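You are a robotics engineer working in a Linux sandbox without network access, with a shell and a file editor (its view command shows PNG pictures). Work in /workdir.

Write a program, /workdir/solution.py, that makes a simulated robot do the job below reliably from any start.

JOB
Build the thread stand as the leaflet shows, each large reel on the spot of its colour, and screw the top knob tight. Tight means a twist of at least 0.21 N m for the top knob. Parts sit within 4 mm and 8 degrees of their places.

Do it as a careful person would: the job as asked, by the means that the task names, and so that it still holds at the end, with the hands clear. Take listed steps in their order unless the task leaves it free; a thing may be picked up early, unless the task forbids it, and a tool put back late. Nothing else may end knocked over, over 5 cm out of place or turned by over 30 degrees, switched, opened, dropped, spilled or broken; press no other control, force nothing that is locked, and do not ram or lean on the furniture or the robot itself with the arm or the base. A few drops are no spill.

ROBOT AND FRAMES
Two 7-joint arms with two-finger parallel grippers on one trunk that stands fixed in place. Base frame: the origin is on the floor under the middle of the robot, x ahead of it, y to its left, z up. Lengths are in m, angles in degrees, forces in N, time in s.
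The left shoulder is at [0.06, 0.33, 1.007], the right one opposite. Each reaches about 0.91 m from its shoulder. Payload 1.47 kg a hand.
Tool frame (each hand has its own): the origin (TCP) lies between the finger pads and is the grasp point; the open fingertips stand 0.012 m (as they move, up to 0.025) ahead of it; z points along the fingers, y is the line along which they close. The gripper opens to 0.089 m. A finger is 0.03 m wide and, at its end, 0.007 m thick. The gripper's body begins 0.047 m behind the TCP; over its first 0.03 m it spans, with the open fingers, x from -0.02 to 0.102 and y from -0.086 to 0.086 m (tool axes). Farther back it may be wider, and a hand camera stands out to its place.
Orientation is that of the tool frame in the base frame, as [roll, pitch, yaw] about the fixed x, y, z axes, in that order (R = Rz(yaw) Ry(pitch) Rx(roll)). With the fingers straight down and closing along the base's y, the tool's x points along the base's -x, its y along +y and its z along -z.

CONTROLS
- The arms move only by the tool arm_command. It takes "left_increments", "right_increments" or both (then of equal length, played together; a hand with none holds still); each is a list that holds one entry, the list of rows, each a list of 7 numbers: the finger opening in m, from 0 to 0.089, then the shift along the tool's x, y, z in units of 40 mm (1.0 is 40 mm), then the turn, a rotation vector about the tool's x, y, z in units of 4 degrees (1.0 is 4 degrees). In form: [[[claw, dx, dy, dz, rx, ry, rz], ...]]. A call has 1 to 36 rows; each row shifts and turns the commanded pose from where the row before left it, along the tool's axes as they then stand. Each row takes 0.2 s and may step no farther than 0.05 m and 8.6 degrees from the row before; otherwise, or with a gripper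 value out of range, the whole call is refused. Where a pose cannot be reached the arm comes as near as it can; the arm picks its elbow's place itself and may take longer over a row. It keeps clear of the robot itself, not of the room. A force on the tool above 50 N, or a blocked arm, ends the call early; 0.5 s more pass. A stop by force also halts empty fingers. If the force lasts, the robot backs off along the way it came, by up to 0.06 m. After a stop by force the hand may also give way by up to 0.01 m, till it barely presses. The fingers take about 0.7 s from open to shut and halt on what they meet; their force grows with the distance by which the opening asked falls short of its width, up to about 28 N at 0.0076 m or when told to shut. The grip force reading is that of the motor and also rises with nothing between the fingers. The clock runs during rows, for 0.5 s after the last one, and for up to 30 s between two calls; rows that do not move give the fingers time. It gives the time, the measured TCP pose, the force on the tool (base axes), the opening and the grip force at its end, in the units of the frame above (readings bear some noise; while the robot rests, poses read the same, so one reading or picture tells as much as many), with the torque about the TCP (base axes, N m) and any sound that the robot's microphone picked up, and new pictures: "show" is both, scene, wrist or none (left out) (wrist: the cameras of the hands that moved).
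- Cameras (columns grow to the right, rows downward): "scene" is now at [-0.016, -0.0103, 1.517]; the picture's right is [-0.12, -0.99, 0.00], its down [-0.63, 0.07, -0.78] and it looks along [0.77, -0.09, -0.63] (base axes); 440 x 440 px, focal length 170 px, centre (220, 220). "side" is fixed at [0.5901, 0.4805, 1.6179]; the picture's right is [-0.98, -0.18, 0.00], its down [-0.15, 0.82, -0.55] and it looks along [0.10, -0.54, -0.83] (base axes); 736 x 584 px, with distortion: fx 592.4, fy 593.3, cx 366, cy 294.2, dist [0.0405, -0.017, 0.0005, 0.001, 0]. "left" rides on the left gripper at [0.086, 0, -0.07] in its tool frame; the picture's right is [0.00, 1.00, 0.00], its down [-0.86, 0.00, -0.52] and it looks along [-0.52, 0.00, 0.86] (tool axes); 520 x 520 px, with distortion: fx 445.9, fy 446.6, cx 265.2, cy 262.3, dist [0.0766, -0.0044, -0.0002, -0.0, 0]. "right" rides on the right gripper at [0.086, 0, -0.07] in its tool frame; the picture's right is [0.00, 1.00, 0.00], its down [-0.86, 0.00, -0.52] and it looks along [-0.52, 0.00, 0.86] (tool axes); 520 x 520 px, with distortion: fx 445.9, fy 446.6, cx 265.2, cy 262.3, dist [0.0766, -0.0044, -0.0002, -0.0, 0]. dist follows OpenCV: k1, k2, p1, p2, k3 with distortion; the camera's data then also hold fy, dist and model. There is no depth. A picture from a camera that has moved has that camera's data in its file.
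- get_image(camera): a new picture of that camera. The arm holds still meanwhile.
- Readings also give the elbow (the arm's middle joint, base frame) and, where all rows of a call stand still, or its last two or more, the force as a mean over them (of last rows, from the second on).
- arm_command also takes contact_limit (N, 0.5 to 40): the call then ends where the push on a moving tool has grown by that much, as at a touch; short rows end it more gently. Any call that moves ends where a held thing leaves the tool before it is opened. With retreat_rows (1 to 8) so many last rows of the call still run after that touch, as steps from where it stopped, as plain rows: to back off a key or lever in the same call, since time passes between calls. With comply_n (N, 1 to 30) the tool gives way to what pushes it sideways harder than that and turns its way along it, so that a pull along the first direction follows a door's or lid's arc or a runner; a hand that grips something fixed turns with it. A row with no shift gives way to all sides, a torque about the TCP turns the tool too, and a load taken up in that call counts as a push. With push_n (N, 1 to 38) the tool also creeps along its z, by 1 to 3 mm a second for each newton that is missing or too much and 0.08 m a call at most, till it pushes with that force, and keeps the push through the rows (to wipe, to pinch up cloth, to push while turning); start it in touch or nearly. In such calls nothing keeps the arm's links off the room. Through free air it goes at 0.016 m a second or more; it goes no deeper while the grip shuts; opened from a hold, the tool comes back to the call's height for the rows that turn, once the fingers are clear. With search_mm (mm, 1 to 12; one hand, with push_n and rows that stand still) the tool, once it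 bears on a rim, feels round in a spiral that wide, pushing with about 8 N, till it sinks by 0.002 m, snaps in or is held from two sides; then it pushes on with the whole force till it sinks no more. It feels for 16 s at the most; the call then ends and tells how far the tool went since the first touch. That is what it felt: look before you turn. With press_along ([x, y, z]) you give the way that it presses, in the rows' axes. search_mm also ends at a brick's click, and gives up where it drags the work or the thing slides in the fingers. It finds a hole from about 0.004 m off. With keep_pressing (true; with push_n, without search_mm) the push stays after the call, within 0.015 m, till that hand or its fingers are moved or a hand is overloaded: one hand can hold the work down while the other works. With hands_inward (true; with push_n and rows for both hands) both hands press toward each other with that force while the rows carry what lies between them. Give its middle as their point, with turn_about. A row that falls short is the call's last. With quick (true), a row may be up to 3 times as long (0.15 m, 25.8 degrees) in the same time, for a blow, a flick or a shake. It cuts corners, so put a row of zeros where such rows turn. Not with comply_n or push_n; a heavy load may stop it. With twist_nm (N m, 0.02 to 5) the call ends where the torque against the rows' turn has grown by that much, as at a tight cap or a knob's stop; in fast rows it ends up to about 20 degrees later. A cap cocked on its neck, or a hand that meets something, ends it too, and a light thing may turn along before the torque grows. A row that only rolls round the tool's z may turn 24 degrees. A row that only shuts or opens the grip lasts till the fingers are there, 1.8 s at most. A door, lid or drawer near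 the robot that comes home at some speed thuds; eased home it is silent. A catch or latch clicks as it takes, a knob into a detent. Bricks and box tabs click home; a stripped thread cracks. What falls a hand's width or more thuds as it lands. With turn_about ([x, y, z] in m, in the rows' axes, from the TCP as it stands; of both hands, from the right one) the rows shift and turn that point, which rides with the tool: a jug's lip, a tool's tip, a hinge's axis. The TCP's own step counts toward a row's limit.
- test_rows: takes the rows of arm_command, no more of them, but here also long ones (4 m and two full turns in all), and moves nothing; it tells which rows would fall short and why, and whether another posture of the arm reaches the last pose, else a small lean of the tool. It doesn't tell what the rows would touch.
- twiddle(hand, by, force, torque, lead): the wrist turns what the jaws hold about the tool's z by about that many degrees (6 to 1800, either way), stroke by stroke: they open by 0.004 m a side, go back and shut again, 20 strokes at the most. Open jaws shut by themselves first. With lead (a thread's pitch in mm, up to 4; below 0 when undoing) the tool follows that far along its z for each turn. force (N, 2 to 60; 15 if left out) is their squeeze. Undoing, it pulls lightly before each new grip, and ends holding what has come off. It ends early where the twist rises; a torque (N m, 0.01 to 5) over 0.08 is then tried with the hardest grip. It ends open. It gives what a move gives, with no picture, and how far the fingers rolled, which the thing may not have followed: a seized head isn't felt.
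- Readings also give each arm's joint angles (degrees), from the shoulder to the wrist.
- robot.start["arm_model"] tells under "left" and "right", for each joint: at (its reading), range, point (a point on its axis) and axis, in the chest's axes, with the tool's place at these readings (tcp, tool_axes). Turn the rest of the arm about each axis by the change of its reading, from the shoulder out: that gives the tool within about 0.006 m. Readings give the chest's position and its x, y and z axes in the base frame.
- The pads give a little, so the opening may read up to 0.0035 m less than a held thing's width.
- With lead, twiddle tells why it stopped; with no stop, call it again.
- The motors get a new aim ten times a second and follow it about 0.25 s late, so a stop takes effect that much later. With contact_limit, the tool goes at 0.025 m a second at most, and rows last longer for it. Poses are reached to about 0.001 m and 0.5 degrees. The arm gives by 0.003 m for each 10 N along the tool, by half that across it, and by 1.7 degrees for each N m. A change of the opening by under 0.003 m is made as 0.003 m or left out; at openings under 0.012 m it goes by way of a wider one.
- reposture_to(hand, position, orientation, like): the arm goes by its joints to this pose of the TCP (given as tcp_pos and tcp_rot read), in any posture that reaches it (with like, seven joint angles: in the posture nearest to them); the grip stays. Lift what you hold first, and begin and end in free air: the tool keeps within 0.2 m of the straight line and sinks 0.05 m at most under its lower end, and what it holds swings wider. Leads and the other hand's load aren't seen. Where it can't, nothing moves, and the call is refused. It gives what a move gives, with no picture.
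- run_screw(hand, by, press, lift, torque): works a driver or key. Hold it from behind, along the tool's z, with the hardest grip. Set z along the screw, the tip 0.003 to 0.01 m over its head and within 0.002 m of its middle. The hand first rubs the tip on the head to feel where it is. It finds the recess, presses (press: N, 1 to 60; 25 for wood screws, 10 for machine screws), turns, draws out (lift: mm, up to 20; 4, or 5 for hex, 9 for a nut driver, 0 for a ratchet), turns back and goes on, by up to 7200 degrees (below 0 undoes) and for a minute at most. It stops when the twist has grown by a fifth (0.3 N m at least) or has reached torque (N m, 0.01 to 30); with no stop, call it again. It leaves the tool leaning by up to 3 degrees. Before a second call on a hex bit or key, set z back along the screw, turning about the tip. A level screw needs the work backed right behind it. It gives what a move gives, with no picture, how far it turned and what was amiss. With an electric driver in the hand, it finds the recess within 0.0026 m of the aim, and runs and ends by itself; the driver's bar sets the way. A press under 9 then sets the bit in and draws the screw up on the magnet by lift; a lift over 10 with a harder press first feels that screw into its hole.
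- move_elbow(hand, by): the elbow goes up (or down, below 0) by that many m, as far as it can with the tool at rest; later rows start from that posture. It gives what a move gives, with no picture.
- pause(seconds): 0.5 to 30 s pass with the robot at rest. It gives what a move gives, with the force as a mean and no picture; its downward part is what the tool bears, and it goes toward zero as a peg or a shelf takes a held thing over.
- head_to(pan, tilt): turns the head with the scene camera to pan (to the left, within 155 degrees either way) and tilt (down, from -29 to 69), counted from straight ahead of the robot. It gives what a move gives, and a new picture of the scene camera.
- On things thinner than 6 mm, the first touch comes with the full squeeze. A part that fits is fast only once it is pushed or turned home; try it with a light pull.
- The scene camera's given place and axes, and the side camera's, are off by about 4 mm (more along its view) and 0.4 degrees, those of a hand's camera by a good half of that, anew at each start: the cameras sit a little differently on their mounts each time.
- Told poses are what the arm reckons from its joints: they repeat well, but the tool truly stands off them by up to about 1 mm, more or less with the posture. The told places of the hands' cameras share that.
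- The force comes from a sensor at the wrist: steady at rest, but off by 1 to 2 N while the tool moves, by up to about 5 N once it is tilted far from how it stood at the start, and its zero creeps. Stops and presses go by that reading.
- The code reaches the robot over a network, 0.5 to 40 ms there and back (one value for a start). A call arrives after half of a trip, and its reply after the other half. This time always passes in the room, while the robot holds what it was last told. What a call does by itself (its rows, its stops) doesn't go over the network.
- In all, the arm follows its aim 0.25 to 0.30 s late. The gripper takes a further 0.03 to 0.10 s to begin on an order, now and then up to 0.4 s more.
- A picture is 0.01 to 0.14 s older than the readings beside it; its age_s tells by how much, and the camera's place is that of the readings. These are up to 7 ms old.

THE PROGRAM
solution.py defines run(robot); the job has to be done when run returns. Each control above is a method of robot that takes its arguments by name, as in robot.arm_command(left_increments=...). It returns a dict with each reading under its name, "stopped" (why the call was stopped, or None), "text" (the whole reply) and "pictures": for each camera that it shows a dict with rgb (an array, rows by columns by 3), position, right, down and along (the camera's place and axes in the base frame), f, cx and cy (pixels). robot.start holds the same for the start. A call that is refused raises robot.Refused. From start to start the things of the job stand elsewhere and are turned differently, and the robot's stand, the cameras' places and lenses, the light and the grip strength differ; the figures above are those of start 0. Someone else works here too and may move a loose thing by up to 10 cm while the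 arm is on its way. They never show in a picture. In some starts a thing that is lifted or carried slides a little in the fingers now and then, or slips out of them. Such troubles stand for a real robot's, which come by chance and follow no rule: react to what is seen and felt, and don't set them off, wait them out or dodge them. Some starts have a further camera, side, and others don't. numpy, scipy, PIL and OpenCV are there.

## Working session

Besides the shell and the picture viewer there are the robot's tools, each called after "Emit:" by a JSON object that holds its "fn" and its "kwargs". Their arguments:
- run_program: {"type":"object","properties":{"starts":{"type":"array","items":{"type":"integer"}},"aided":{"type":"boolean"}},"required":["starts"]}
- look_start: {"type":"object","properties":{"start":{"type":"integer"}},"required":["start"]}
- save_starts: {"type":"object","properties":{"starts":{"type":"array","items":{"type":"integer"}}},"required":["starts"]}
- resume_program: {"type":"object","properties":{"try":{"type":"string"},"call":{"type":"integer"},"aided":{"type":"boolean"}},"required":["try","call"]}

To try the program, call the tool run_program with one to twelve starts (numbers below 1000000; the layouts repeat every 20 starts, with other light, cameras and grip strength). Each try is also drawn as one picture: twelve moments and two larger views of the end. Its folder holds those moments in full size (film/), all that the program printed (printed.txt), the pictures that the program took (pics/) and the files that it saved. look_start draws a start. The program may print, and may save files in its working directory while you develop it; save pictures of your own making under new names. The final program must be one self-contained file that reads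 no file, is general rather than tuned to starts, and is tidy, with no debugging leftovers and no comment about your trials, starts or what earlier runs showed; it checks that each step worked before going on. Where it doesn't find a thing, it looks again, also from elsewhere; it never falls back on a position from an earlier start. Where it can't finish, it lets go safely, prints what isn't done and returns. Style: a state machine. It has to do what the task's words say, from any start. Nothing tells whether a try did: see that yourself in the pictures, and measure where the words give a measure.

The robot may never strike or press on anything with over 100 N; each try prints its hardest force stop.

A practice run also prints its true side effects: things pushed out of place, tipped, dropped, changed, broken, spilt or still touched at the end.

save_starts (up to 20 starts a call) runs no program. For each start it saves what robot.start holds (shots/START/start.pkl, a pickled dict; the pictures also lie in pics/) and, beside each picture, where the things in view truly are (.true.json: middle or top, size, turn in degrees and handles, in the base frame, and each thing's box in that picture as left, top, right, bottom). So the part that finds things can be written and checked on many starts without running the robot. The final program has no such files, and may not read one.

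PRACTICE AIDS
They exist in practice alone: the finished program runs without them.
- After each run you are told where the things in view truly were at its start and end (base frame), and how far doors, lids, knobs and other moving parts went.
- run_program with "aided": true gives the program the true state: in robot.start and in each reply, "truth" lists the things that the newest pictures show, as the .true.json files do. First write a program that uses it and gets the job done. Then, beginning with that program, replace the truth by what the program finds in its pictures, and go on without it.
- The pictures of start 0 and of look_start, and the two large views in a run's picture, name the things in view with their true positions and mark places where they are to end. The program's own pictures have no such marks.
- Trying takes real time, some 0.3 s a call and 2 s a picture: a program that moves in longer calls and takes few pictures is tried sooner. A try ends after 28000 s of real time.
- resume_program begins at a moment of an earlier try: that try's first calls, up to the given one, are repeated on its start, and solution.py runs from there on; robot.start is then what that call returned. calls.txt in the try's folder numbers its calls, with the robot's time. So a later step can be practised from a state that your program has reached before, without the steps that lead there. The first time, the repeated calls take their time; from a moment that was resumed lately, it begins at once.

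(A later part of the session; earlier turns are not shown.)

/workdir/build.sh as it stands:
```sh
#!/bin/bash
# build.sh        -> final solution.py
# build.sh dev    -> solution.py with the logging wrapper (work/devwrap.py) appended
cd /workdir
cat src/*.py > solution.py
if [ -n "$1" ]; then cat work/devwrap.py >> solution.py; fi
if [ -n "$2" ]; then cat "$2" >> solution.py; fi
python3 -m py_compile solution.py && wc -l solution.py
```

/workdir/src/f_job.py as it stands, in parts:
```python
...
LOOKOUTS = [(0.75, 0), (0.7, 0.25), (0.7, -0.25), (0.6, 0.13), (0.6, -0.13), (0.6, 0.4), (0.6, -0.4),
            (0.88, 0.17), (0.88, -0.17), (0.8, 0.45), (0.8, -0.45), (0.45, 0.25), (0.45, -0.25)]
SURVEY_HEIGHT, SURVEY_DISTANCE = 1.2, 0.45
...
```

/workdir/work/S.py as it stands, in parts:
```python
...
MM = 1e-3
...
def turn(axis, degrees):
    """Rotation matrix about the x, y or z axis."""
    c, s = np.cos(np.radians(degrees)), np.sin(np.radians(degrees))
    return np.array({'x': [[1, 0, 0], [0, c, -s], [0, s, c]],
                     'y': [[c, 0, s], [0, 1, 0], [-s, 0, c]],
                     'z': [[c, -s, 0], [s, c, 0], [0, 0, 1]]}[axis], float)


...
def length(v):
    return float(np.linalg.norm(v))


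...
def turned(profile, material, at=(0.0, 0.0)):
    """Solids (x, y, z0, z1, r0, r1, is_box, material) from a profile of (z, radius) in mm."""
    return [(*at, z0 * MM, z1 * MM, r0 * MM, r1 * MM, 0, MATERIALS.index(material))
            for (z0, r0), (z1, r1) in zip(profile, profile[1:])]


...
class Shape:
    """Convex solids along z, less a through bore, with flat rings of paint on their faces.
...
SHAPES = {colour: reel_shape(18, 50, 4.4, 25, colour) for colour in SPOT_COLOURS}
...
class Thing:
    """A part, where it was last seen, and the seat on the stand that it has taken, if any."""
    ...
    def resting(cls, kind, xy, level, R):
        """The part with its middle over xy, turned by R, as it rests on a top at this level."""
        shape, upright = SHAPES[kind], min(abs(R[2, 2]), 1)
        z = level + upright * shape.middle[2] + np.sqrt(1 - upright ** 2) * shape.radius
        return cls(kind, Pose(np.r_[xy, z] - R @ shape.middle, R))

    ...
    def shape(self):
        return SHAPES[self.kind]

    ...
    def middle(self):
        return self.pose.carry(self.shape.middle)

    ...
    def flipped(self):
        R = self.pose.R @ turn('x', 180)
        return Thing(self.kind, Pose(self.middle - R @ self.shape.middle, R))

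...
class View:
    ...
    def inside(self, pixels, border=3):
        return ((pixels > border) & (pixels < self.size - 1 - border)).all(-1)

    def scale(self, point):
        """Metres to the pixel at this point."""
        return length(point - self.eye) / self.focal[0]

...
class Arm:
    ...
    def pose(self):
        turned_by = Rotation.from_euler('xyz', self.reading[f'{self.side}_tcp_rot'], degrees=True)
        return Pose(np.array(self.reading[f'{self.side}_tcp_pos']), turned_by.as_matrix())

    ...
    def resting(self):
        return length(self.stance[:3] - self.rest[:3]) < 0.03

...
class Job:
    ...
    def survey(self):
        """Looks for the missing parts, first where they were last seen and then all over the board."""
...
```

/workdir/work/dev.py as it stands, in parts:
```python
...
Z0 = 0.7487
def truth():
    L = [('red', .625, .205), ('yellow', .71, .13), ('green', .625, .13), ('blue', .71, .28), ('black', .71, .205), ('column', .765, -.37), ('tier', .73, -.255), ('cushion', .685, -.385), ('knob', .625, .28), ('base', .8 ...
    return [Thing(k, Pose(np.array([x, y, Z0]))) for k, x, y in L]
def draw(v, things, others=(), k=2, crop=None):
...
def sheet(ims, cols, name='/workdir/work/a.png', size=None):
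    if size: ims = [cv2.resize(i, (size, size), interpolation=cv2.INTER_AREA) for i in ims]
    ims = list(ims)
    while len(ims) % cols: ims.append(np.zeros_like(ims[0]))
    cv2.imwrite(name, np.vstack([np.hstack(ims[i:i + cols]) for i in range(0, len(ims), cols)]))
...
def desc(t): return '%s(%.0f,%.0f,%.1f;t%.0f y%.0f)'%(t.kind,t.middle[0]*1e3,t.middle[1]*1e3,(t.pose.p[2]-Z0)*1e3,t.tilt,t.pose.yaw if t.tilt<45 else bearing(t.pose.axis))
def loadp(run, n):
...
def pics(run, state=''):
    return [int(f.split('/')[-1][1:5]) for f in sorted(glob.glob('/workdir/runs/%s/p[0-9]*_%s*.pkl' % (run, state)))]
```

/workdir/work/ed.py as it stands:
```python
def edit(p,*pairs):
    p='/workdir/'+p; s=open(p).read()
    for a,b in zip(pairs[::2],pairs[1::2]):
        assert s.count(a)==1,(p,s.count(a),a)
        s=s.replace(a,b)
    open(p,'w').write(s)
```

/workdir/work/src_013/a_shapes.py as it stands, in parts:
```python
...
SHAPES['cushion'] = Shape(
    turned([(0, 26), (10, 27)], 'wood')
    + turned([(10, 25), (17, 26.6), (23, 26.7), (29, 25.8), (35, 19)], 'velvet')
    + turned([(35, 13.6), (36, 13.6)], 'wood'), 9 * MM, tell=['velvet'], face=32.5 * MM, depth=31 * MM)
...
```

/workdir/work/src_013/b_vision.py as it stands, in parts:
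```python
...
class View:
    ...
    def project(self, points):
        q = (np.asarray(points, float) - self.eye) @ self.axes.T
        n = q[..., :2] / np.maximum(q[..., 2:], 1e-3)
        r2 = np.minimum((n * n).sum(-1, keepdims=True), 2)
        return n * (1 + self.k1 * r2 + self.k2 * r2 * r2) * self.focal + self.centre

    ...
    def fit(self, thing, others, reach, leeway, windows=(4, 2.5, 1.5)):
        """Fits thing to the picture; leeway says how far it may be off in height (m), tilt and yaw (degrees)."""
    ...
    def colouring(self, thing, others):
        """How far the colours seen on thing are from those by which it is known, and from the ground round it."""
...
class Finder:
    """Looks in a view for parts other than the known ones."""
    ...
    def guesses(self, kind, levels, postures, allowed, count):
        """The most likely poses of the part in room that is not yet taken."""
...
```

View /workdir/work/a.png

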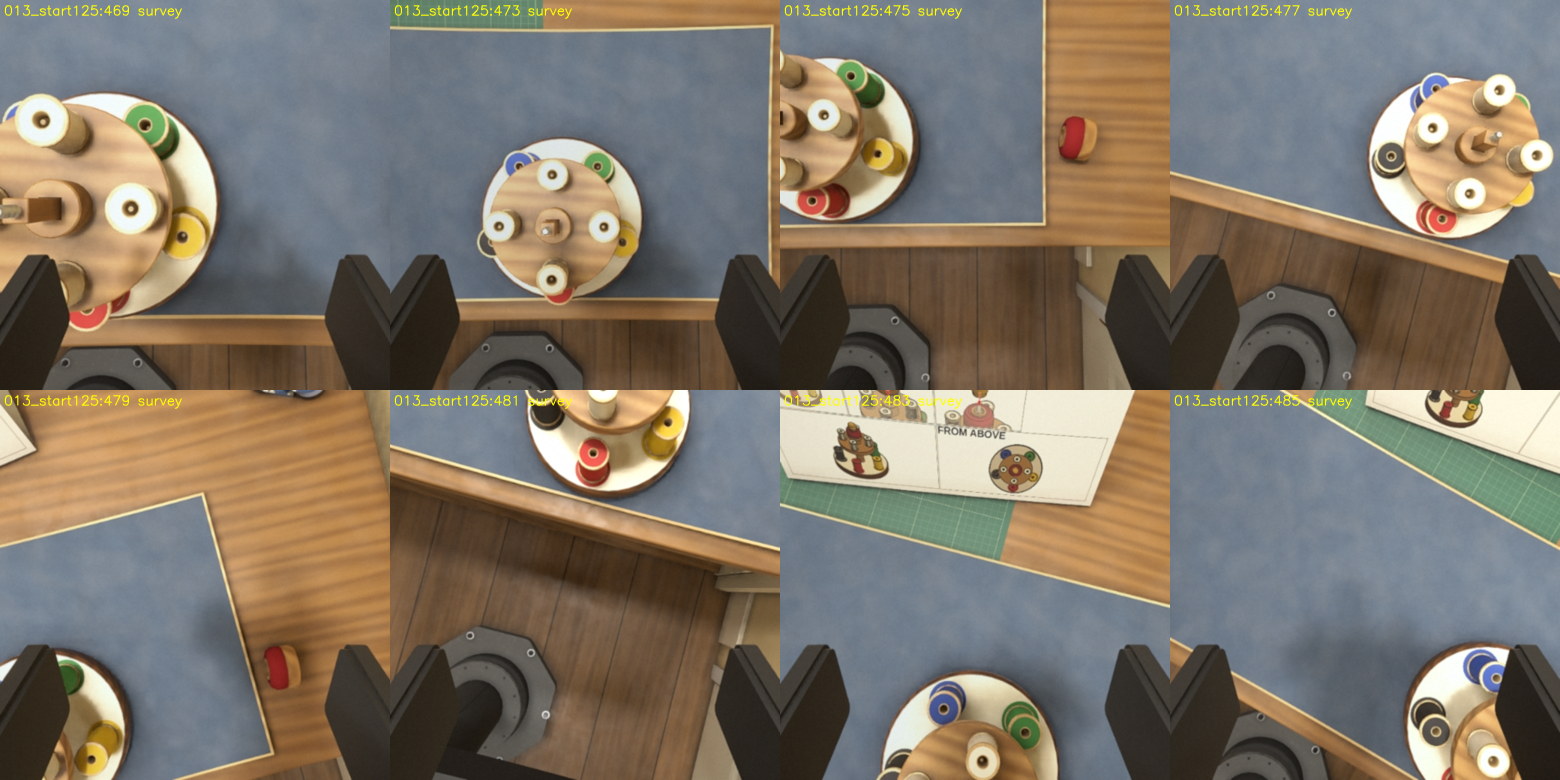

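```bash
cd /workdir; cat > work/t53.py <<'EOF'
import sys; sys.path.insert(0,'/workdir/work')
from dev import *
ims=[]
for a in sys.argv[1:]:
    run,n=a.split(':'); v=loadp(run,int(n)); lv=[t for t in v.things if t.kind=='base'][0].pose.p[2]
    F=Finder(v,v.things); best=[]
    for level in (lv,lv-.01):
      for P in (Finder.LYING,Finder.LEANING):
        for g in F.guesses('cushion',[level],P,lambda xy:length(xy-(.672,-.525))<.04,4):
            g0=desc(g)
            for reach, windows in ((10 * MM, (8, 5) if g.leaning else (3,)), (4 * MM, (3,))):
                g.pose = v.fit(g, v.things, reach, (3*MM,4,10), windows).pose
            for t in (g,g.flipped()):
                f=v.fit(t,v.things,0,(3*MM,4,10)); s=Thing('cushion',f.pose)
                best.append((f.evidence,s,'%s %s s%.2f least%.2f v%.2f col %.2f %.2f'%(g0,desc(s),f.score,f.least,f.in_view,*v.colouring(s,v.things))))
    best.sort(key=lambda b:-b[0])
    for b in best[:4]: print(a,round(b[0]),b[2])
    im=draw(v,[best[0][1]]); c=v.project(best[0][1].middle).astype(int); k=im.shape[0]/520
    ims.append(im[int((c[1]-60)*k):int((c[1]+60)*k),int((c[0]-60)*k):int((c[0]+60)*k)])
sheet(ims,2,size=500)
EOF
python work/t53.py 013_start125:475 013_start125:479; sed -n 1,214p src/b_vision.py
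```

```text
013_start125:475 -2 cushion(673,-522,15.5;t70 y75) cushion(671,-521,29.2;t113 y-96) s0.43 least0.36 v1.00 col 0.26 0.05
013_start125:475 -4 cushion(669,-523,25.5;t70 y-105) cushion(670,-510,30.2;t79 y-102) s0.42 least0.30 v1.00 col 0.02 0.25
013_start125:475 -6 cushion(670,-521,21.4;t52 y-100) cushion(669,-522,47.2;t133 y71) s0.40 least0.38 v1.00 col 0.03 0.24
013_start125:475 -7 cushion(672,-525,11.4;t52 y-100) cushion(671,-524,36.6;t135 y72) s0.39 least0.30 v1.00 col 0.04 0.24
013_start125:479 -9 cushion(691,-502,17.2;t90 y90) cushion(693,-505,21.7;t97 y91) s0.38 least0.05 v1.00 col 0.25 0.03
013_start125:479 -11 cushion(679,-500,27.2;t90 y90) cushion(677,-504,31.6;t97 y92) s0.37 least0.18 v1.00 col 0.25 0.03
013_start125:479 -12 cushion(676,-501,17.2;t90 y90) cushion(676,-505,21.8;t97 y91) s0.37 least0.04 v1.00 col 0.25 0.03
013_start125:479 -12 cushion(663,-501,27.2;t90 y90) cushion(663,-504,31.7;t97 y91) s0.37 least0.03 v1.00 col 0.25 0.03


# ---------------------------------------------------------------- seeing

FINGER_OUTLINE = MM * np.array([
    [(12.5, 44.2, 10.6), (-11.5, 44.2, 10.6)], [(-13.85, 44.2, 6), (-13.85, 44.2, -13)],
    [(15.6, 51.8, 8), (15.6, 51.8, 2)], [(15.6, 47.5, 10.55), (15.6, 51.5, 10.55)]])


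def fingertip(gap):
    """How far the fingertips stand ahead of the TCP at this opening."""
    return 25 * MM - 44 * MM * (1 - np.sqrt(1 - ((gap / 2 - 12 * MM) / (44 * MM)) ** 2))


def finger_shape(gap):
    """Both fingers, a little larger than life, as they hide things from the hand's camera."""
    tip, solids = fingertip(gap), []
    for side in (-1, 1):
        solids += block(tip - 70 * MM, tip + 3 * MM, 18.5 * MM, 10 * MM, 'finger', (0, side * (gap / 2 + 7.5 * MM)))
        solids += block(tip - 70 * MM, tip - 33 * MM, 17 * MM, 14 * MM, 'finger', (0, side * (gap / 2 + 22 * MM)))
    return Shape(solids)


def tint(rgb):
    """Colours in a form that depends little on the light."""
    total = rgb.sum(-1, keepdims=True) + 3
    return np.concatenate([rgb / total, 0.12 * np.log(total)], -1)


@dataclass
class Edges:
    """The edge points of a shape that a picture should show; bare are those whose change of colour is unsure."""
    points: np.ndarray
    normals: np.ndarray
    change: np.ndarray
    weight: np.ndarray
    bare: np.ndarray


@dataclass
class Fit:
    """A pose; the share of its visible edges that the picture bears out, in all and in the direction where that
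    is least; their number; and how much of the shape is in view."""
    pose: Pose
    score: float = 0.0
    least: float = 0.0
    support: int = 0
    in_view: float = 0.0

    @property
    def evidence(self):
        return self.support * (1 - 0.45 / max(self.score, 0.01))


class View:
    """One picture of a hand's camera, with the pose of that hand."""

    def __init__(self, picture, tool, gap, mount):
        self.tool, self.fingers = tool, finger_shape(gap)
        self.eye = np.array(picture['position'], float) + tool.R @ mount
        u, _, vt = np.linalg.svd(np.array([picture['right'], picture['down'], picture['along']], float))
        self.axes = u @ vt
        self.focal = np.array([picture['f'], picture.get('fy', picture['f'])], float)
        self.centre = np.array([picture['cx'], picture['cy']], float)
        self.k1, self.k2 = picture.get('dist', (0.0, 0.0))[:2]
        self.image = cv2.GaussianBlur(np.asarray(picture['rgb'], np.float32), (0, 0), 0.7)
        self.size = np.array(self.image.shape[1::-1])
        self.slopes = self.gradients(self.image)

    def project(self, points):
        q = (np.asarray(points, float) - self.eye) @ self.axes.T
        n = q[..., :2] / np.maximum(q[..., 2:], 1e-3)
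        r2 = np.minimum((n * n).sum(-1, keepdims=True), 2)
        return n * (1 + self.k1 * r2 + self.k2 * r2 * r2) * self.focal + self.centre

    def rays(self, pixels):
        n = seen = (np.asarray(pixels, float) - self.centre) / self.focal
        for _ in range(4):
            r2 = np.minimum((n * n).sum(-1, keepdims=True), 2)
            n = seen / (1 + self.k1 * r2 + self.k2 * r2 * r2)
        return unit(np.concatenate([n, np.ones_like(n[..., :1])], -1) @ self.axes)

    def on_plane(self, pixels, z):
        rays = self.rays(pixels)
        return self.eye + rays * (z - self.eye[2]) / np.minimum(rays[..., 2:], -0.2)

    def inside(self, pixels, border=3):
        return ((pixels > border) & (pixels < self.size - 1 - border)).all(-1)

    def scale(self, point):
        """Metres to the pixel at this point."""
        return length(point - self.eye) / self.focal[0]

    @staticmethod
    def gradients(image):
        return [cv2.Sobel(image, cv2.CV_32F, dx, 1 - dx, scale=1 / 8) for dx in (1, 0)]

    @staticmethod
    def sample(image, pixels):
        grid = np.asarray(pixels, np.float32).reshape(len(pixels), -1, 2)
        return cv2.remap(image, grid, None, cv2.INTER_LINEAR).reshape(*pixels.shape[:-1], -1)

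    def across(self, pose, points, tangents):
        """The pixels of these points of an outline, and the directions across it in the picture."""
        pixels = self.project(pose.carry(points))
        return pixels, unit(self.project(pose.carry(points + 1e-4 * tangents)) - pixels)[:, ::-1] * (1, -1)

    def render(self, pixels, things, fingers=True):
        """Depth, material and rough colour at these pixels, and the index of the thing there (-1 for none)."""
        rays = self.rays(pixels)
        depth, owner = np.full(len(rays), np.inf), np.full(len(rays), -1)
        material, light = np.zeros(len(rays), int), np.ones(len(rays))
        for i, (shape, pose) in enumerate([(t.shape, t.pose) for t in things] + [(self.fingers, self.tool)] * fingers):
            toward = pose.carry(shape.middle) - self.eye
            near = np.flatnonzero(toward @ toward - (rays @ toward) ** 2 < shape.bound ** 2)
            if len(near):
                d, m, normal, in_bore = shape.cast((self.eye - pose.p) @ pose.R, rays[near] @ pose.R)
                front = d < depth[near]
                at = near[front]
                depth[at], material[at], owner[at] = d[front], m[front], i
                light[at] = (np.clip(0.48 + 0.56 * normal @ pose.R[2], 0.3, 1) * np.where(in_bore, 0.6, 1))[front]
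        return depth, material, PALETTE[material] * light[:, None], owner

    def edges(self, thing, others, spacing):
        """The edges of thing that are not hidden, and their share of those that it would show alone."""
        pose, scale = thing.pose, self.scale(thing.middle)
        points, tangents = thing.shape.outline((self.eye - pose.p) @ pose.R, spacing * scale)
        pixels, normals = self.across(pose, points, tangents)
        distance = np.linalg.norm(pose.carry(points) - self.eye, axis=1)

        def shown(which, *scenery):
            probes = np.concatenate([pixels[which] + side * normals[which] for side in (-0.7, 0.7)])
            depth, material, colour, owner = (a.reshape(2, len(which), *a.shape[1:]) for a in self.render(probes, *scenery))
            own = (owner == 0) & (np.abs(depth - distance[which]) < 25 * scale + 2 * MM)
            clear = (depth > distance[which] - 2 * scale - 0.5 * MM).any(0) & (own | (depth > distance[which])).all(0)
            change = colour[1] - colour[0]
            keep = own.any(0) & clear & (np.linalg.norm(change, axis=1) > 35)
            bare = (owner < 0) | (material == MATERIALS.index('bronze')) | thing.lying
            return which[keep], change[keep], bare.any(0)[keep]

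        alone = shown(np.arange(len(points)), [thing], False)[0]
        which, change, bare = shown(alone[self.inside(pixels[alone])], [thing, *others])
        weight = np.clip(np.linalg.norm(change, axis=1) / 120, 0.3, 1)
        return Edges(points[which], normals[which], unit(change), weight, bare), len(which) / max(len(alone), 1)

    def strength(self, edges, pixels):
        """How steeply the colour changes across each edge in the way expected, at several pixels for each."""
        right, down = (self.sample(slope, pixels) for slope in self.slopes)
        nx, ny = edges.normals.T[:, :, None, None]
        across, along = right * nx + down * ny, down * nx - right * ny
        signed = (across * edges.change[:, None]).sum(-1)
        signed = np.maximum(signed, 0.5 * np.linalg.norm(across, axis=-1) * edges.bare[:, None])
        return np.maximum(signed - 0.7 * np.linalg.norm(along, axis=-1), 0)

    def slide(self, thing, others, reach, yaw):
        """The pose of thing after the sideways shift within reach, and the turn within yaw, that suit the picture."""
        edges, _ = self.edges(thing, others, 5)
        if len(edges.points) < 8:
            return thing.pose

        def merit(pixels):
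            strength = self.strength(edges, pixels)
            return edges.weight @ (strength / (strength + 8))

        world = thing.pose.carry(edges.points)
        anchor, pixels = np.median(world, axis=0), self.project(world)
        radius = min(reach / self.scale(anchor) + 1, 150)
        steps = np.arange(-np.ceil(radius / 1.5), np.ceil(radius / 1.5) + 1) * 1.5
        shifts = np.stack(np.meshgrid(steps, steps), -1).reshape(-1, 2)
        shifts = shifts[np.linalg.norm(shifts, axis=1) <= radius]
        moves = self.on_plane(self.project(anchor) + shifts, anchor[2]) - anchor
        flow = np.stack([self.project(world + MM * d) - pixels for d in np.eye(3)[:2]], 1) / MM
        merits = np.concatenate([merit(pixels[:, None] + some[:, :2] @ flow)
                                 for some in np.array_split(moves, len(moves) // 1000 + 1)])
        pose = thing.pose.shifted(moves[np.argmax(merits * (1 - 0.1 * np.linalg.norm(shifts, axis=1) / radius))])
        if thing.shape.period or thing.lying:
            shares, middle = np.linspace(-1, 1, 21), pose.carry(thing.shape.middle)
            poses = [Pose(middle, turn('z', share * yaw)) @ pose.shifted(-middle) for share in shares]
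            merits = merit(np.stack([self.project(p.carry(edges.points)) for p in poses], 1))
            pose = poses[np.argmax(merits * (1 - 0.1 * np.abs(shares)))]
        return pose

    def offsets(self, edges, pose, window):
        """How far, in pixels, the nearest strong edge lies from each point, and its strength."""
        steps = np.arange(-window - 0.5, window + 0.6, 0.5)
        pixels = self.project(pose.carry(edges.points))
        strength = self.strength(edges, pixels[:, None] + steps[:, None] * edges.normals[:, None])
        before, here, after = strength[:, :-2], strength[:, 1:-1], strength[:, 2:]
        peaks = np.where((here >= before) & (here > after), here, 0)
        best = np.arange(len(pixels)), (np.sqrt(peaks) / (1 + (steps[1:-1] / window) ** 2)).argmax(1)
        bend = np.maximum(2 * here[best] - before[best] - after[best], 1e-6)
        return steps[1:-1][best[1]] + np.clip(0.25 * (after[best] - before[best]) / bend, -0.5, 0.5), peaks[best]

    def fit(self, thing, others, reach, leeway, windows=(4, 2.5, 1.5)):
        """Fits thing to the picture; leeway says how far it may be off in height (m), tilt and yaw (degrees)."""
        height, tilt, yaw = leeway
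        prior = 1 / np.array([0.02, 0.02, height, *np.radians([tilt, tilt, yaw])]) ** 2
        trial = Thing(thing.kind, self.slide(thing, others, reach, yaw) if reach else thing.pose)
        moved, pivot = np.zeros(6), UP * thing.shape.height
        for window in windows:
            edges, in_view = self.edges(trial, others, 4)
            if len(edges.points) < 12:
                return Fit(thing.pose)
            offset, strength = self.offsets(edges, trial.pose, window)
            world, centre = trial.pose.carry(edges.points), trial.pose.carry(pivot)
            pixels = self.project(world)
            push = np.stack([((self.project(world + 1e-5 * d) - pixels) * edges.normals).sum(1) for d in np.eye(3)], 1) / 1e-5
            jacobian = np.c_[push, np.cross(world - centre, push)]
            step = np.zeros(6)
            for spread in np.linspace(window / 2, window / 4, 4):
                weight = edges.weight * strength / (strength + 8) / (1 + ((offset - jacobian @ step) / spread) ** 2) ** 2
                step = np.linalg.solve(jacobian.T * weight @ jacobian + np.diag(prior), jacobian.T * weight @ offset - prior * moved)
            moved += step
            R = Rotation.from_rotvec(step[3:]).as_matrix() @ trial.pose.R
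```

View /workdir/work/a.png

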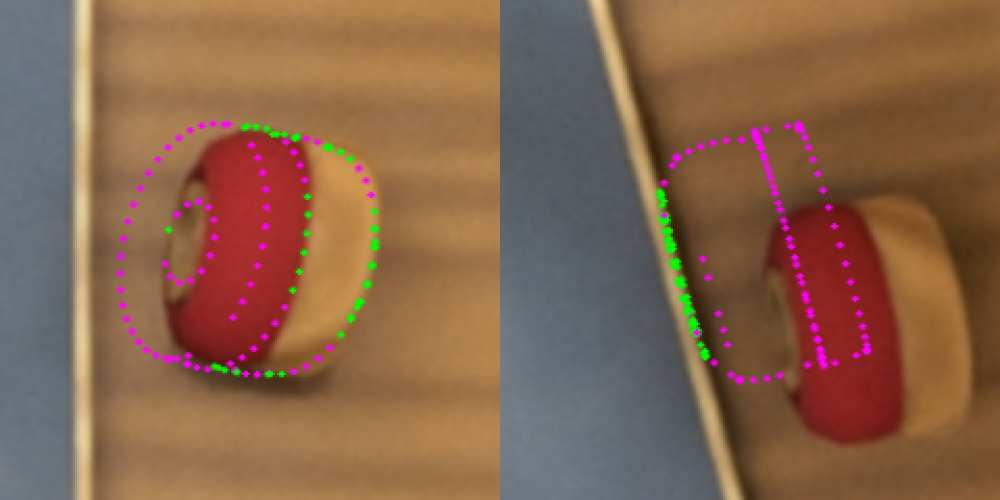

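```bash
cd /workdir; cat work/dev.py; sed -n 92,119p src/a_shapes.py; cat > work/t54.py <<'EOF'
import sys; sys.path.insert(0,'/workdir/work')
from dev import *
ims=[]
for f in sorted(glob.glob('runs/013_start125/p0[45]*survey.pkl')):
    n=int(f.split('/p')[-1][:4]); v=loadp('013_start125',n); P=np.array([.672,-.525,.766]); c=v.project(P)
    if v.inside(c,30):
        h=int(.04/v.scale(P)); c=c.astype(int); im=cv2.getRectSubPix(v.image,(2*h,2*h),tuple(map(float,c))).clip(0,255).astype(np.uint8)[...,::-1].copy()
        im=cv2.resize(im,(400,400),interpolation=cv2.INTER_CUBIC); cv2.putText(im,str(n),(5,25),0,.8,(0,255,255),2); ims.append(im)
sheet(ims,4,size=400)
EOF
python work/t54.py
```

```text
import sys, glob, pickle, time, types
src = ''.join(open(f).read() for f in sorted(glob.glob('/workdir/src/*.py')))
open('/workdir/work/S.py', 'w').write(src)
sys.path.insert(0, '/workdir/work')
from S import *
def loadv(f):
    d = pickle.load(open(f, 'rb')); r = d['read']; P = d['pic']
    h = min(('left', 'right'), key=lambda h: length(np.array(r[h + '_tcp_pos']) - P['position']))
    v = View(P, Pose(np.array(r[h + '_tcp_pos']), Rotation.from_euler('xyz', r[h + '_tcp_rot'], degrees=True).as_matrix()), r[h + '_finger_gap'], np.array(d.get('mount', np.zeros(3))))
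    v.rgb = P['rgb']
    return v
Z0 = 0.7487
def truth():
    L = [('red', .625, .205), ('yellow', .71, .13), ('green', .625, .13), ('blue', .71, .28), ('black', .71, .205), ('column', .765, -.37), ('tier', .73, -.255), ('cushion', .685, -.385), ('knob', .625, .28), ('base', .8, -.05)] + [('small', .605, -.205 - .06 * i) for i in range(4)]
    return [Thing(k, Pose(np.array([x, y, Z0]))) for k, x, y in L]
def draw(v, things, others=(), k=2, crop=None):
    rgb = getattr(v, 'rgb', None); rgb = v.image.astype(np.uint8) if rgb is None else rgb
    im = cv2.resize(np.ascontiguousarray(rgb[:, :, ::-1]), None, fx=k, fy=k, interpolation=cv2.INTER_CUBIC)
    for t in things:
        e, _ = v.edges(t, [o for o in list(things) + list(others) if o is not t], 4)
        if not len(e.points): continue
        off, st = v.offsets(e, t.pose, 1.5)
        for p, o, s in zip(v.project(t.pose.carry(e.points)), off, st):
            cv2.circle(im, tuple(np.round(((p + .5) * k - .5) * 16).astype(int)), 16, (0, 255, 0) if s > 3 and abs(o) < 1.1 else (255, 0, 255), -1, cv2.LINE_AA, 4)
    if crop is not None:
        c, r = crop; c = np.clip(np.round(c * k).astype(int), r * k, 520 * k - r * k); im = im[c[1] - r * k:c[1] + r * k, c[0] - r * k:c[0] + r * k]
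    return im
def sheet(ims, cols, name='/workdir/work/a.png', size=None):
    if size: ims = [cv2.resize(i, (size, size), interpolation=cv2.INTER_AREA) for i in ims]
    ims = list(ims)
    while len(ims) % cols: ims.append(np.zeros_like(ims[0]))
    cv2.imwrite(name, np.vstack([np.hstack(ims[i:i + cols]) for i in range(0, len(ims), cols)]))
def calib(v,key):
    c=pickle.load(open('/workdir/work/cams.pkl','rb'))[key]
    v.eye=v.eye+v.axes.T@c[:3]; v.axes=Rotation.from_rotvec(c[3:]).as_matrix().T@v.axes; return v
def mounted(f,fc):
    m=loadv(fc).mount_error(); v=loadv(f); v.eye=v.eye+v.tool.R@m; return v
def desc(t): return '%s(%.0f,%.0f,%.1f;t%.0f y%.0f)'%(t.kind,t.middle[0]*1e3,t.middle[1]*1e3,(t.pose.p[2]-Z0)*1e3,t.tilt,t.pose.yaw if t.tilt<45 else bearing(t.pose.axis))
def loadp(run, n):
    f = glob.glob('/workdir/runs/%s/p%04d_*.pkl' % (run, n))[0] if not run.startswith('/') else glob.glob('%s/p%04d_*.pkl' % (run, n))[0]
    d = pickle.load(open(f, 'rb')); r = d['read']; P = d['pic']; h = d['side']; P['rgb'] = cv2.imdecode(P['png'], 1)
    v = View(P, Pose(np.array(r[h + '_tcp_pos']), Rotation.from_euler('xyz', r[h + '_tcp_rot'], degrees=True).as_matrix()), r[h + '_finger_gap'], d['mount'])
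    v.rgb = P['rgb']; v.state = d['state']; v.mount = d['mount']; v.side = h; v.gap = r[h + '_finger_gap']; v.n = n
    seats = {s.name: s for step in LEAFLET for s in step}
    v.things = [Thing(k, Pose(p, R), seats.get(s)) for k, p, R, s, held in d['things']]
    v.held = next((t for t, q in zip(v.things, d['things']) if q[4]), None)
    return v
def pics(run, state=''):
    return [int(f.split('/')[-1][1:5]) for f in sorted(glob.glob('/workdir/runs/%s/p[0-9]*_%s*.pkl' % (run, state)))]
    'red': (225, 78, 72), 'yellow': (238, 208, 75), 'green': (92, 165, 80), 'blue': (92, 118, 200),
    'black': (88, 80, 76),
}
MATERIALS = list(COLOURS)
PALETTE = np.array(list(COLOURS.values()), float)
SPOT_COLOURS = ('red', 'yellow', 'green', 'blue', 'black')

BASE_RADIUS, BASE_TOP, BASE_PEG_TOP = 104 * MM, 24 * MM, 62 * MM
POST_HALF, POST_TOP, STUD_TOP = 6 * MM, 172 * MM, 186 * MM
TIER_TOP, TIER_PEG_TOP = 15 * MM, 46 * MM
SPOTS = {colour: polar(76 * MM, 180 + 72 * i) for i, colour in enumerate(SPOT_COLOURS)}
TIER_PEGS = [polar(47 * MM, 90 * i) for i in range(4)]


def turned(profile, material, at=(0.0, 0.0)):
    """Solids (x, y, z0, z1, r0, r1, is_box, material) from a profile of (z, radius) in mm."""
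    return [(*at, z0 * MM, z1 * MM, r0 * MM, r1 * MM, 0, MATERIALS.index(material))
            for (z0, r0), (z1, r1) in zip(profile, profile[1:])]


def block(z0, z1, half_x, half_y, material, at=(0.0, 0.0)):
    """A box as a solid; its two radii are its half widths."""
    return [(*at, z0, z1, half_x, half_y, 1, MATERIALS.index(material))]


def peg(foot, top, at):
    foot, top = foot / MM, top / MM
    return turned([(foot, 3), (top - 4, 3), (top, 1.6)], 'birch', at)
```

View /workdir/work/a.png

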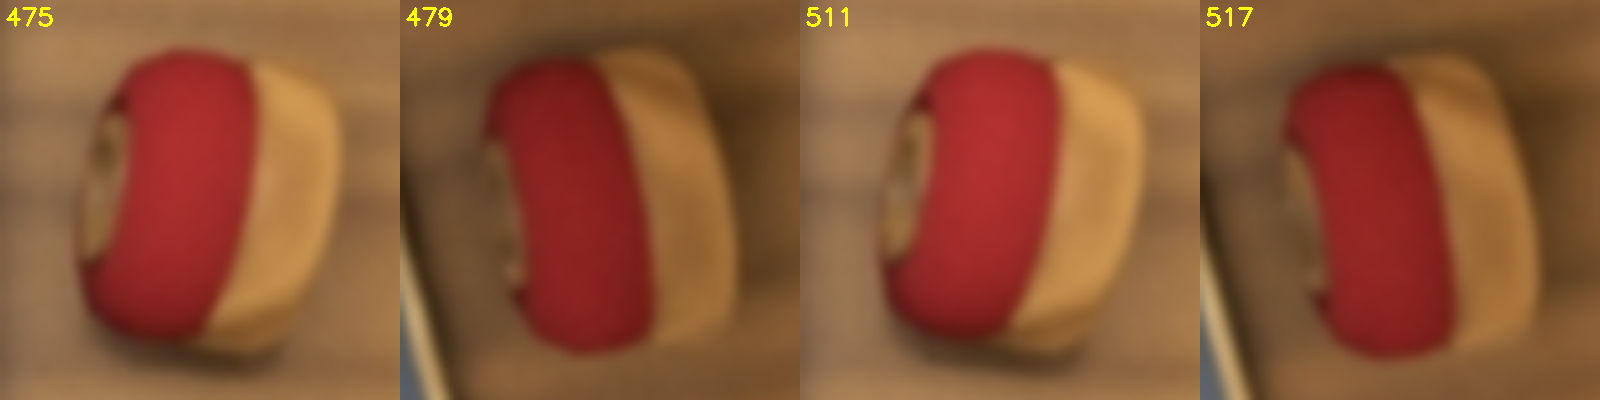

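```bash
cd /workdir; cat > work/t55.py <<'EOF'
import sys; sys.path.insert(0,'/workdir/work')
from dev import *
side=[]
for n in (475,479,511,517):
    v=loadp('013_start125',n); t=Thing.resting('cushion',(.672,-.525),Z0-.01,turn('z',82)@turn('y',90)); side.append((v,t,[]))
top={'approach':[],'align':[],'release':[],'survey':[]}
for run in ['011_start%d'%s for s in (100,101,102,103,104,105,110,111)]:
    for st in top:
        got=0
        for n in pics(run,st)[::-1][:4] if st!='survey' else pics(run,st)[:3]:
            v=loadp(run,n); c=[t for t in v.things if t.kind=='cushion'] or [t for t in truth() if t.kind=='cushion']
            c=c[0]; o=[t for t in v.things if t is not c]
            if v.inside(v.project(c.middle),40) and (st!='align' or v.held is c):
                f=v.fit(c,o,6*MM,(3*MM,1,4))
                if f.score>.5: top[st].append((v,Thing('cushion',f.pose),o)); break
def shape(wood,velvet):
    return Shape(turned(wood,'wood')+turned(velvet,'velvet')+turned([(35,13.6),(36,13.6)],'wood'),9*MM,tell=['velvet'],face=32.5*MM,depth=31*MM)
C={'old':([(0,26),(10,27)],[(10,25),(17,26.6),(23,26.7),(29,25.8),(35,19)]),
'a':([(0,25.5),(15,27)],[(15,26.5),(23,27),(30,25.5),(35,19)]),
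'b':([(0,25.5),(14,26.5)],[(14,26),(19,26.7),(24,26.7),(29,25.8),(35,19)]),
'c':([(0,25),(15,26.5)],[(15,26),(20,27),(25,27),(31,25),(35,20)]),
'd':([(0,26),(14,26.7)],[(14,26.7),(23,26.7),(29,25.8),(35,19)]),
'e':([(0,25.5),(13,27)],[(13,26.7),(23,26.7),(29,25.8),(35,19)]),
'f':([(0,25.5),(16,26.7)],[(16,26.7),(23,26.7),(29,25.8),(35,19)]),
}
ims=[]
for k,c in C.items():
    SHAPES['cushion']=shape(*c); out=[]
    for v,t,o in side:
        f=v.fit(t,o,10*MM,(3*MM,8,10),(8,5,3)); f=v.fit(Thing('cushion',f.pose),o,3*MM,(3*MM,8,10)); s=Thing('cushion',f.pose); out.append('%.2f/%.2f t%.0f z%.0f'%(f.score,f.least,s.tilt,(s.middle[2]-Z0)*1e3))
        if k in 'ad' and v.n<500:
            im=draw(v,[s],k=4); cc=(v.project(s.middle)*4).astype(int); ims.append(im[cc[1]-180:cc[1]+180,cc[0]-180:cc[0]+180])
    tt={st:np.mean([[f.score,f.support] for f in [v.fit(t,o,0,(3*MM,1,4)) for v,t,o in L]],0).round(2).tolist() for st,L in top.items() if L}
    print(k,out,tt,flush=True)
sheet(ims,4,size=380)
EOF
python work/t55.py
```

```text
old ['0.52/0.46 t90 z16', '0.51/0.44 t90 z16', '0.49/0.43 t90 z16', '0.50/0.40 t89 z16'] {'approach': [0.98, 386.29], 'align': [0.92, 317.5], 'release': [0.59, 153.88], 'survey': [0.95, 189.62]}
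a ['0.74/0.61 t88 z15', '0.70/0.55 t89 z15', '0.74/0.62 t89 z15', '0.69/0.59 t89 z16'] {'approach': [0.89, 323.0], 'align': [0.91, 382.25], 'release': [0.61, 160.25], 'survey': [0.89, 159.38]}
b ['0.74/0.63 t90 z16', '0.66/0.61 t91 z17', '0.74/0.66 t91 z17', '0.66/0.64 t91 z17'] {'approach': [0.98, 384.0], 'align': [0.92, 340.5], 'release': [0.6, 166.62], 'survey': [0.94, 195.0]}
c ['0.77/0.69 t89 z15', '0.75/0.68 t90 z15', '0.76/0.71 t90 z15', '0.74/0.65 t90 z15'] {'approach': [0.96, 369.29], 'align': [0.91, 378.0], 'release': [0.68, 189.38], 'survey': [0.94, 190.12]}
d ['0.68/0.59 t91 z16', '0.61/0.58 t92 z17', '0.67/0.53 t91 z16', '0.63/0.60 t92 z18'] {'approach': [0.98, 386.29], 'align': [0.92, 317.5], 'release': [0.58, 133.0], 'survey': [0.92, 149.0]}
e ['0.59/0.51 t93 z17', '0.49/0.46 t94 z18', '0.55/0.44 t93 z17', '0.54/0.52 t94 z18'] {'approach': [0.98, 386.29], 'align': [0.92, 317.5], 'release': [0.56, 138.88], 'survey': [0.85, 149.88]}
f ['0.66/0.63 t87 z15', '0.74/0.71 t86 z14', '0.69/0.65 t87 z15', '0.70/0.67 t85 z14'] {'approach': [0.98, 386.29], 'align': [0.92, 317.5], 'release': [0.64, 156.5], 'survey': [0.94, 151.62]}
```

View /workdir/work/a.png

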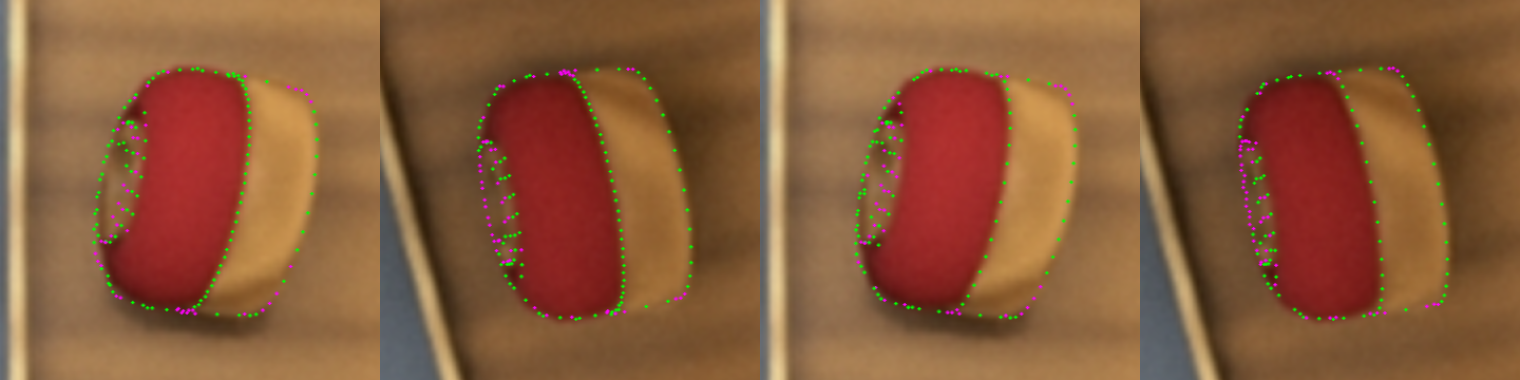

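```bash
cd /workdir; cat >> work/t55.py <<'EOF'
for st in ('approach','align'):
    D=[]
    for v,t,o in top[st]:
        r=[]
        for k in ('old','c'):
            SHAPES['cushion']=shape(*C[k]); r.append(v.fit(t,o,0,(3*MM,2,4)).pose.p)
        D.append((r[1]-r[0])*1e3)
    print(st,np.round(np.mean(D,0),2),np.round(np.abs(D).max(0),2))
EOF
sed -i 's/^for k,c in C.items():/for k,c in list(C.items())[:2]:/' work/t55.py; python work/t55.py 2>&1 | tail -2
python - <<'EOF'
import sys; sys.path.insert(0,'work')
from ed import edit
edit('src/a_shapes.py',
'''    turned([(0, 26), (10, 27)], 'wood')
    + turned([(10, 25), (17, 26.6), (23, 26.7), (29, 25.8), (35, 19)], 'velvet')''',
'''    turned([(0, 25), (15, 26.5)], 'wood')
    + turned([(15, 26), (20, 26.9), (25, 26.9), (31, 25), (35, 20)], 'velvet')''')
edit('src/f_job.py',
"(0.88, 0.17), (0.88, -0.17), (0.8, 0.45), (0.8, -0.45), (0.45, 0.25), (0.45, -0.25)]",
"(0.88, 0.17), (0.88, -0.17), (0.8, 0.45), (0.8, -0.45), (0.7, 0.68), (0.7, -0.68), (0.45, 0.25), (0.45, -0.25)]")
EOF
python work/t34.py 013_start125:475 013_start125:479 013_start125:511 013_start125:517 | cut -c1-250
```

```text
approach [ 0.04  0.06 -2.81] [0.08 0.1  3.07]
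align [-0.18 -0.11 -0.9 ] [0.44 0.54 1.07]
013_start125:475 ['cushion'] ['cushion(672,-523,18.9;t90 y82)'] 15s [(48, 'cushion(672,-523,18.9;t90 y82)'), (40, 'cushion(671,-522,20.4;t89 y82)')]
013_start125:479 ['cushion'] ['cushion(672,-525,14.5;t90 y83)'] 18s [(46, 'cushion(672,-525,14.5;t90 y83)'), (39, 'cushion(673,-523,19.2;t89 y83)'), (36, 'cushion(674,-523,20.8;t89 y83)'), (32, 'cushion(674,-523,22.2;t90 y83)')]
013_start125:511 ['cushion'] ['cushion(671,-523,20.6;t89 y82)'] 15s [(43, 'cushion(671,-523,20.6;t89 y82)'), (37, 'cushion(671,-522,23.4;t90 y82)')]
013_start125:517 ['cushion'] ['cushion(672,-525,14.9;t90 y83)'] 18s [(46, 'cushion(672,-525,14.9;t90 y83)'), (38, 'cushion(674,-523,20.5;t89 y83)'), (37, 'cushion(673,-523,20.1;t90 y83)'), (32, 'cushion(674,-523,20.2;t89 y83)')]
```

```bash
cd /workdir; python - <<'EOF'
s=open('work/t55.py').read()
s=s[:s.index("C={'old'")]+'''C={'old':([(0,26),(10,27)],[(10,25),(17,26.6),(23,26.7),(29,25.8),(35,19)]),
'c2':([(0,25),(15,26.5)],[(15,26),(20,26.9),(25,26.9),(31,25),(35,20)]),
'g':([(0,25),(15,26.5)],[(15,26),(20,26.7),(24,26.7),(29,25.8),(35,19)]),
'h':([(0,25),(15,26.5)],[(15,26),(20,26.8),(24,26.8),(30,25.2),(35,20)]),
'i':([(0,25),(15,26.5)],[(15,26),(20,26.8),(24,26.8),(29,25.7),(35,20)]),
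}
for k,c in C.items():
    SHAPES['cushion']=shape(*c); out=[]
    for v,t,o in side:
        f=v.fit(t,o,10*MM,(3*MM,8,10),(8,5,3)); f=v.fit(Thing('cushion',f.pose),o,3*MM,(3*MM,8,10)); out.append('%.2f'%f.score)
    tt={st:np.mean([[f.score,(f.pose.p[2]-(Z0 if st in('approach','survey') else t.pose.p[2]))*1e3] for f,t in [(v.fit(t,o,0,(3*MM,1,4)),t) for v,t,o in L]],0).round(2).tolist() for st,L in top.items() if L}
    print(k,out,tt,flush=True)
'''
open('work/t55.py','w').write(s)
EOF
python work/t55.py
```

```text
old ['0.51', '0.51', '0.49', '0.50'] {'approach': [0.98, 2.42], 'align': [0.93, 0.65], 'release': [0.57, 1.51], 'survey': [0.96, -0.04]}
c2 ['0.76', '0.74', '0.75', '0.73'] {'approach': [0.96, -0.01], 'align': [0.9, -0.01], 'release': [0.66, 0.12], 'survey': [0.94, -0.59]}
g ['0.75', '0.72', '0.77', '0.72'] {'approach': [0.98, 1.92], 'align': [0.92, 0.7], 'release': [0.66, 1.04], 'survey': [0.95, 0.52]}
h ['0.77', '0.73', '0.77', '0.72'] {'approach': [0.96, 1.09], 'align': [0.87, 1.2], 'release': [0.66, 1.01], 'survey': [0.95, 0.68]}
i ['0.76', '0.75', '0.76', '0.71'] {'approach': [0.89, 1.12], 'align': [0.9, 1.07], 'release': [0.68, 0.65], 'survey': [0.96, 0.36]}
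```

```bash
cd /workdir; cat work/mm.sh; timeout 560 work/mm.sh "slide=0.3" 1 2
```

```text
#!/bin/bash
# mm.sh "opts" seeds...
export OMP_NUM_THREADS=1 OPENBLAS_NUM_THREADS=1
o=$1; shift
printf '%s\n' "$@" | xargs -P2 -I{} sh -c "python3 /workdir/work/mock.py {} $o > /tmp/mock_{}.txt 2>&1"
for s in "$@"; do echo "--- $s"; grep -v "is in place" /tmp/mock_$s.txt | cut -c1-200 | tail -${N:-14}; done
--- 1
MOCK t168 slid blue
MOCK t258 slid small
The top knob is tight.
The stand is built; its knob takes 0.33 N m.
END t454 calls 326
RESULT seed 1 OK wall 68
--- 2
MOCK t59 slid green
MOCK t277 slid small
MOCK t408 slid knob
MOCK t422 search [1.4 1.3]
The top knob is tight.
The stand is built; its knob takes 0.33 N m.
END t459 calls 325
RESULT seed 2 OK wall 67
```

```bash
cd /workdir; cp -r src work/src_014; ./build.sh dev; tail -5 solution.py; grep -c "x_draw\|DROP" solution.py
```

```text
2129 solution.py
        (globals().get('dev_run') or Job.run)(job)
    except Exception:
        robot.log(traceback.format_exc()); print(traceback.format_exc()[-900:])
    robot.log('END t%.0f' % robot.t, [desc(t) for t in job.scene.things])
    print('END t%.0f calls %d' % (robot.t, robot.n))
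0
```

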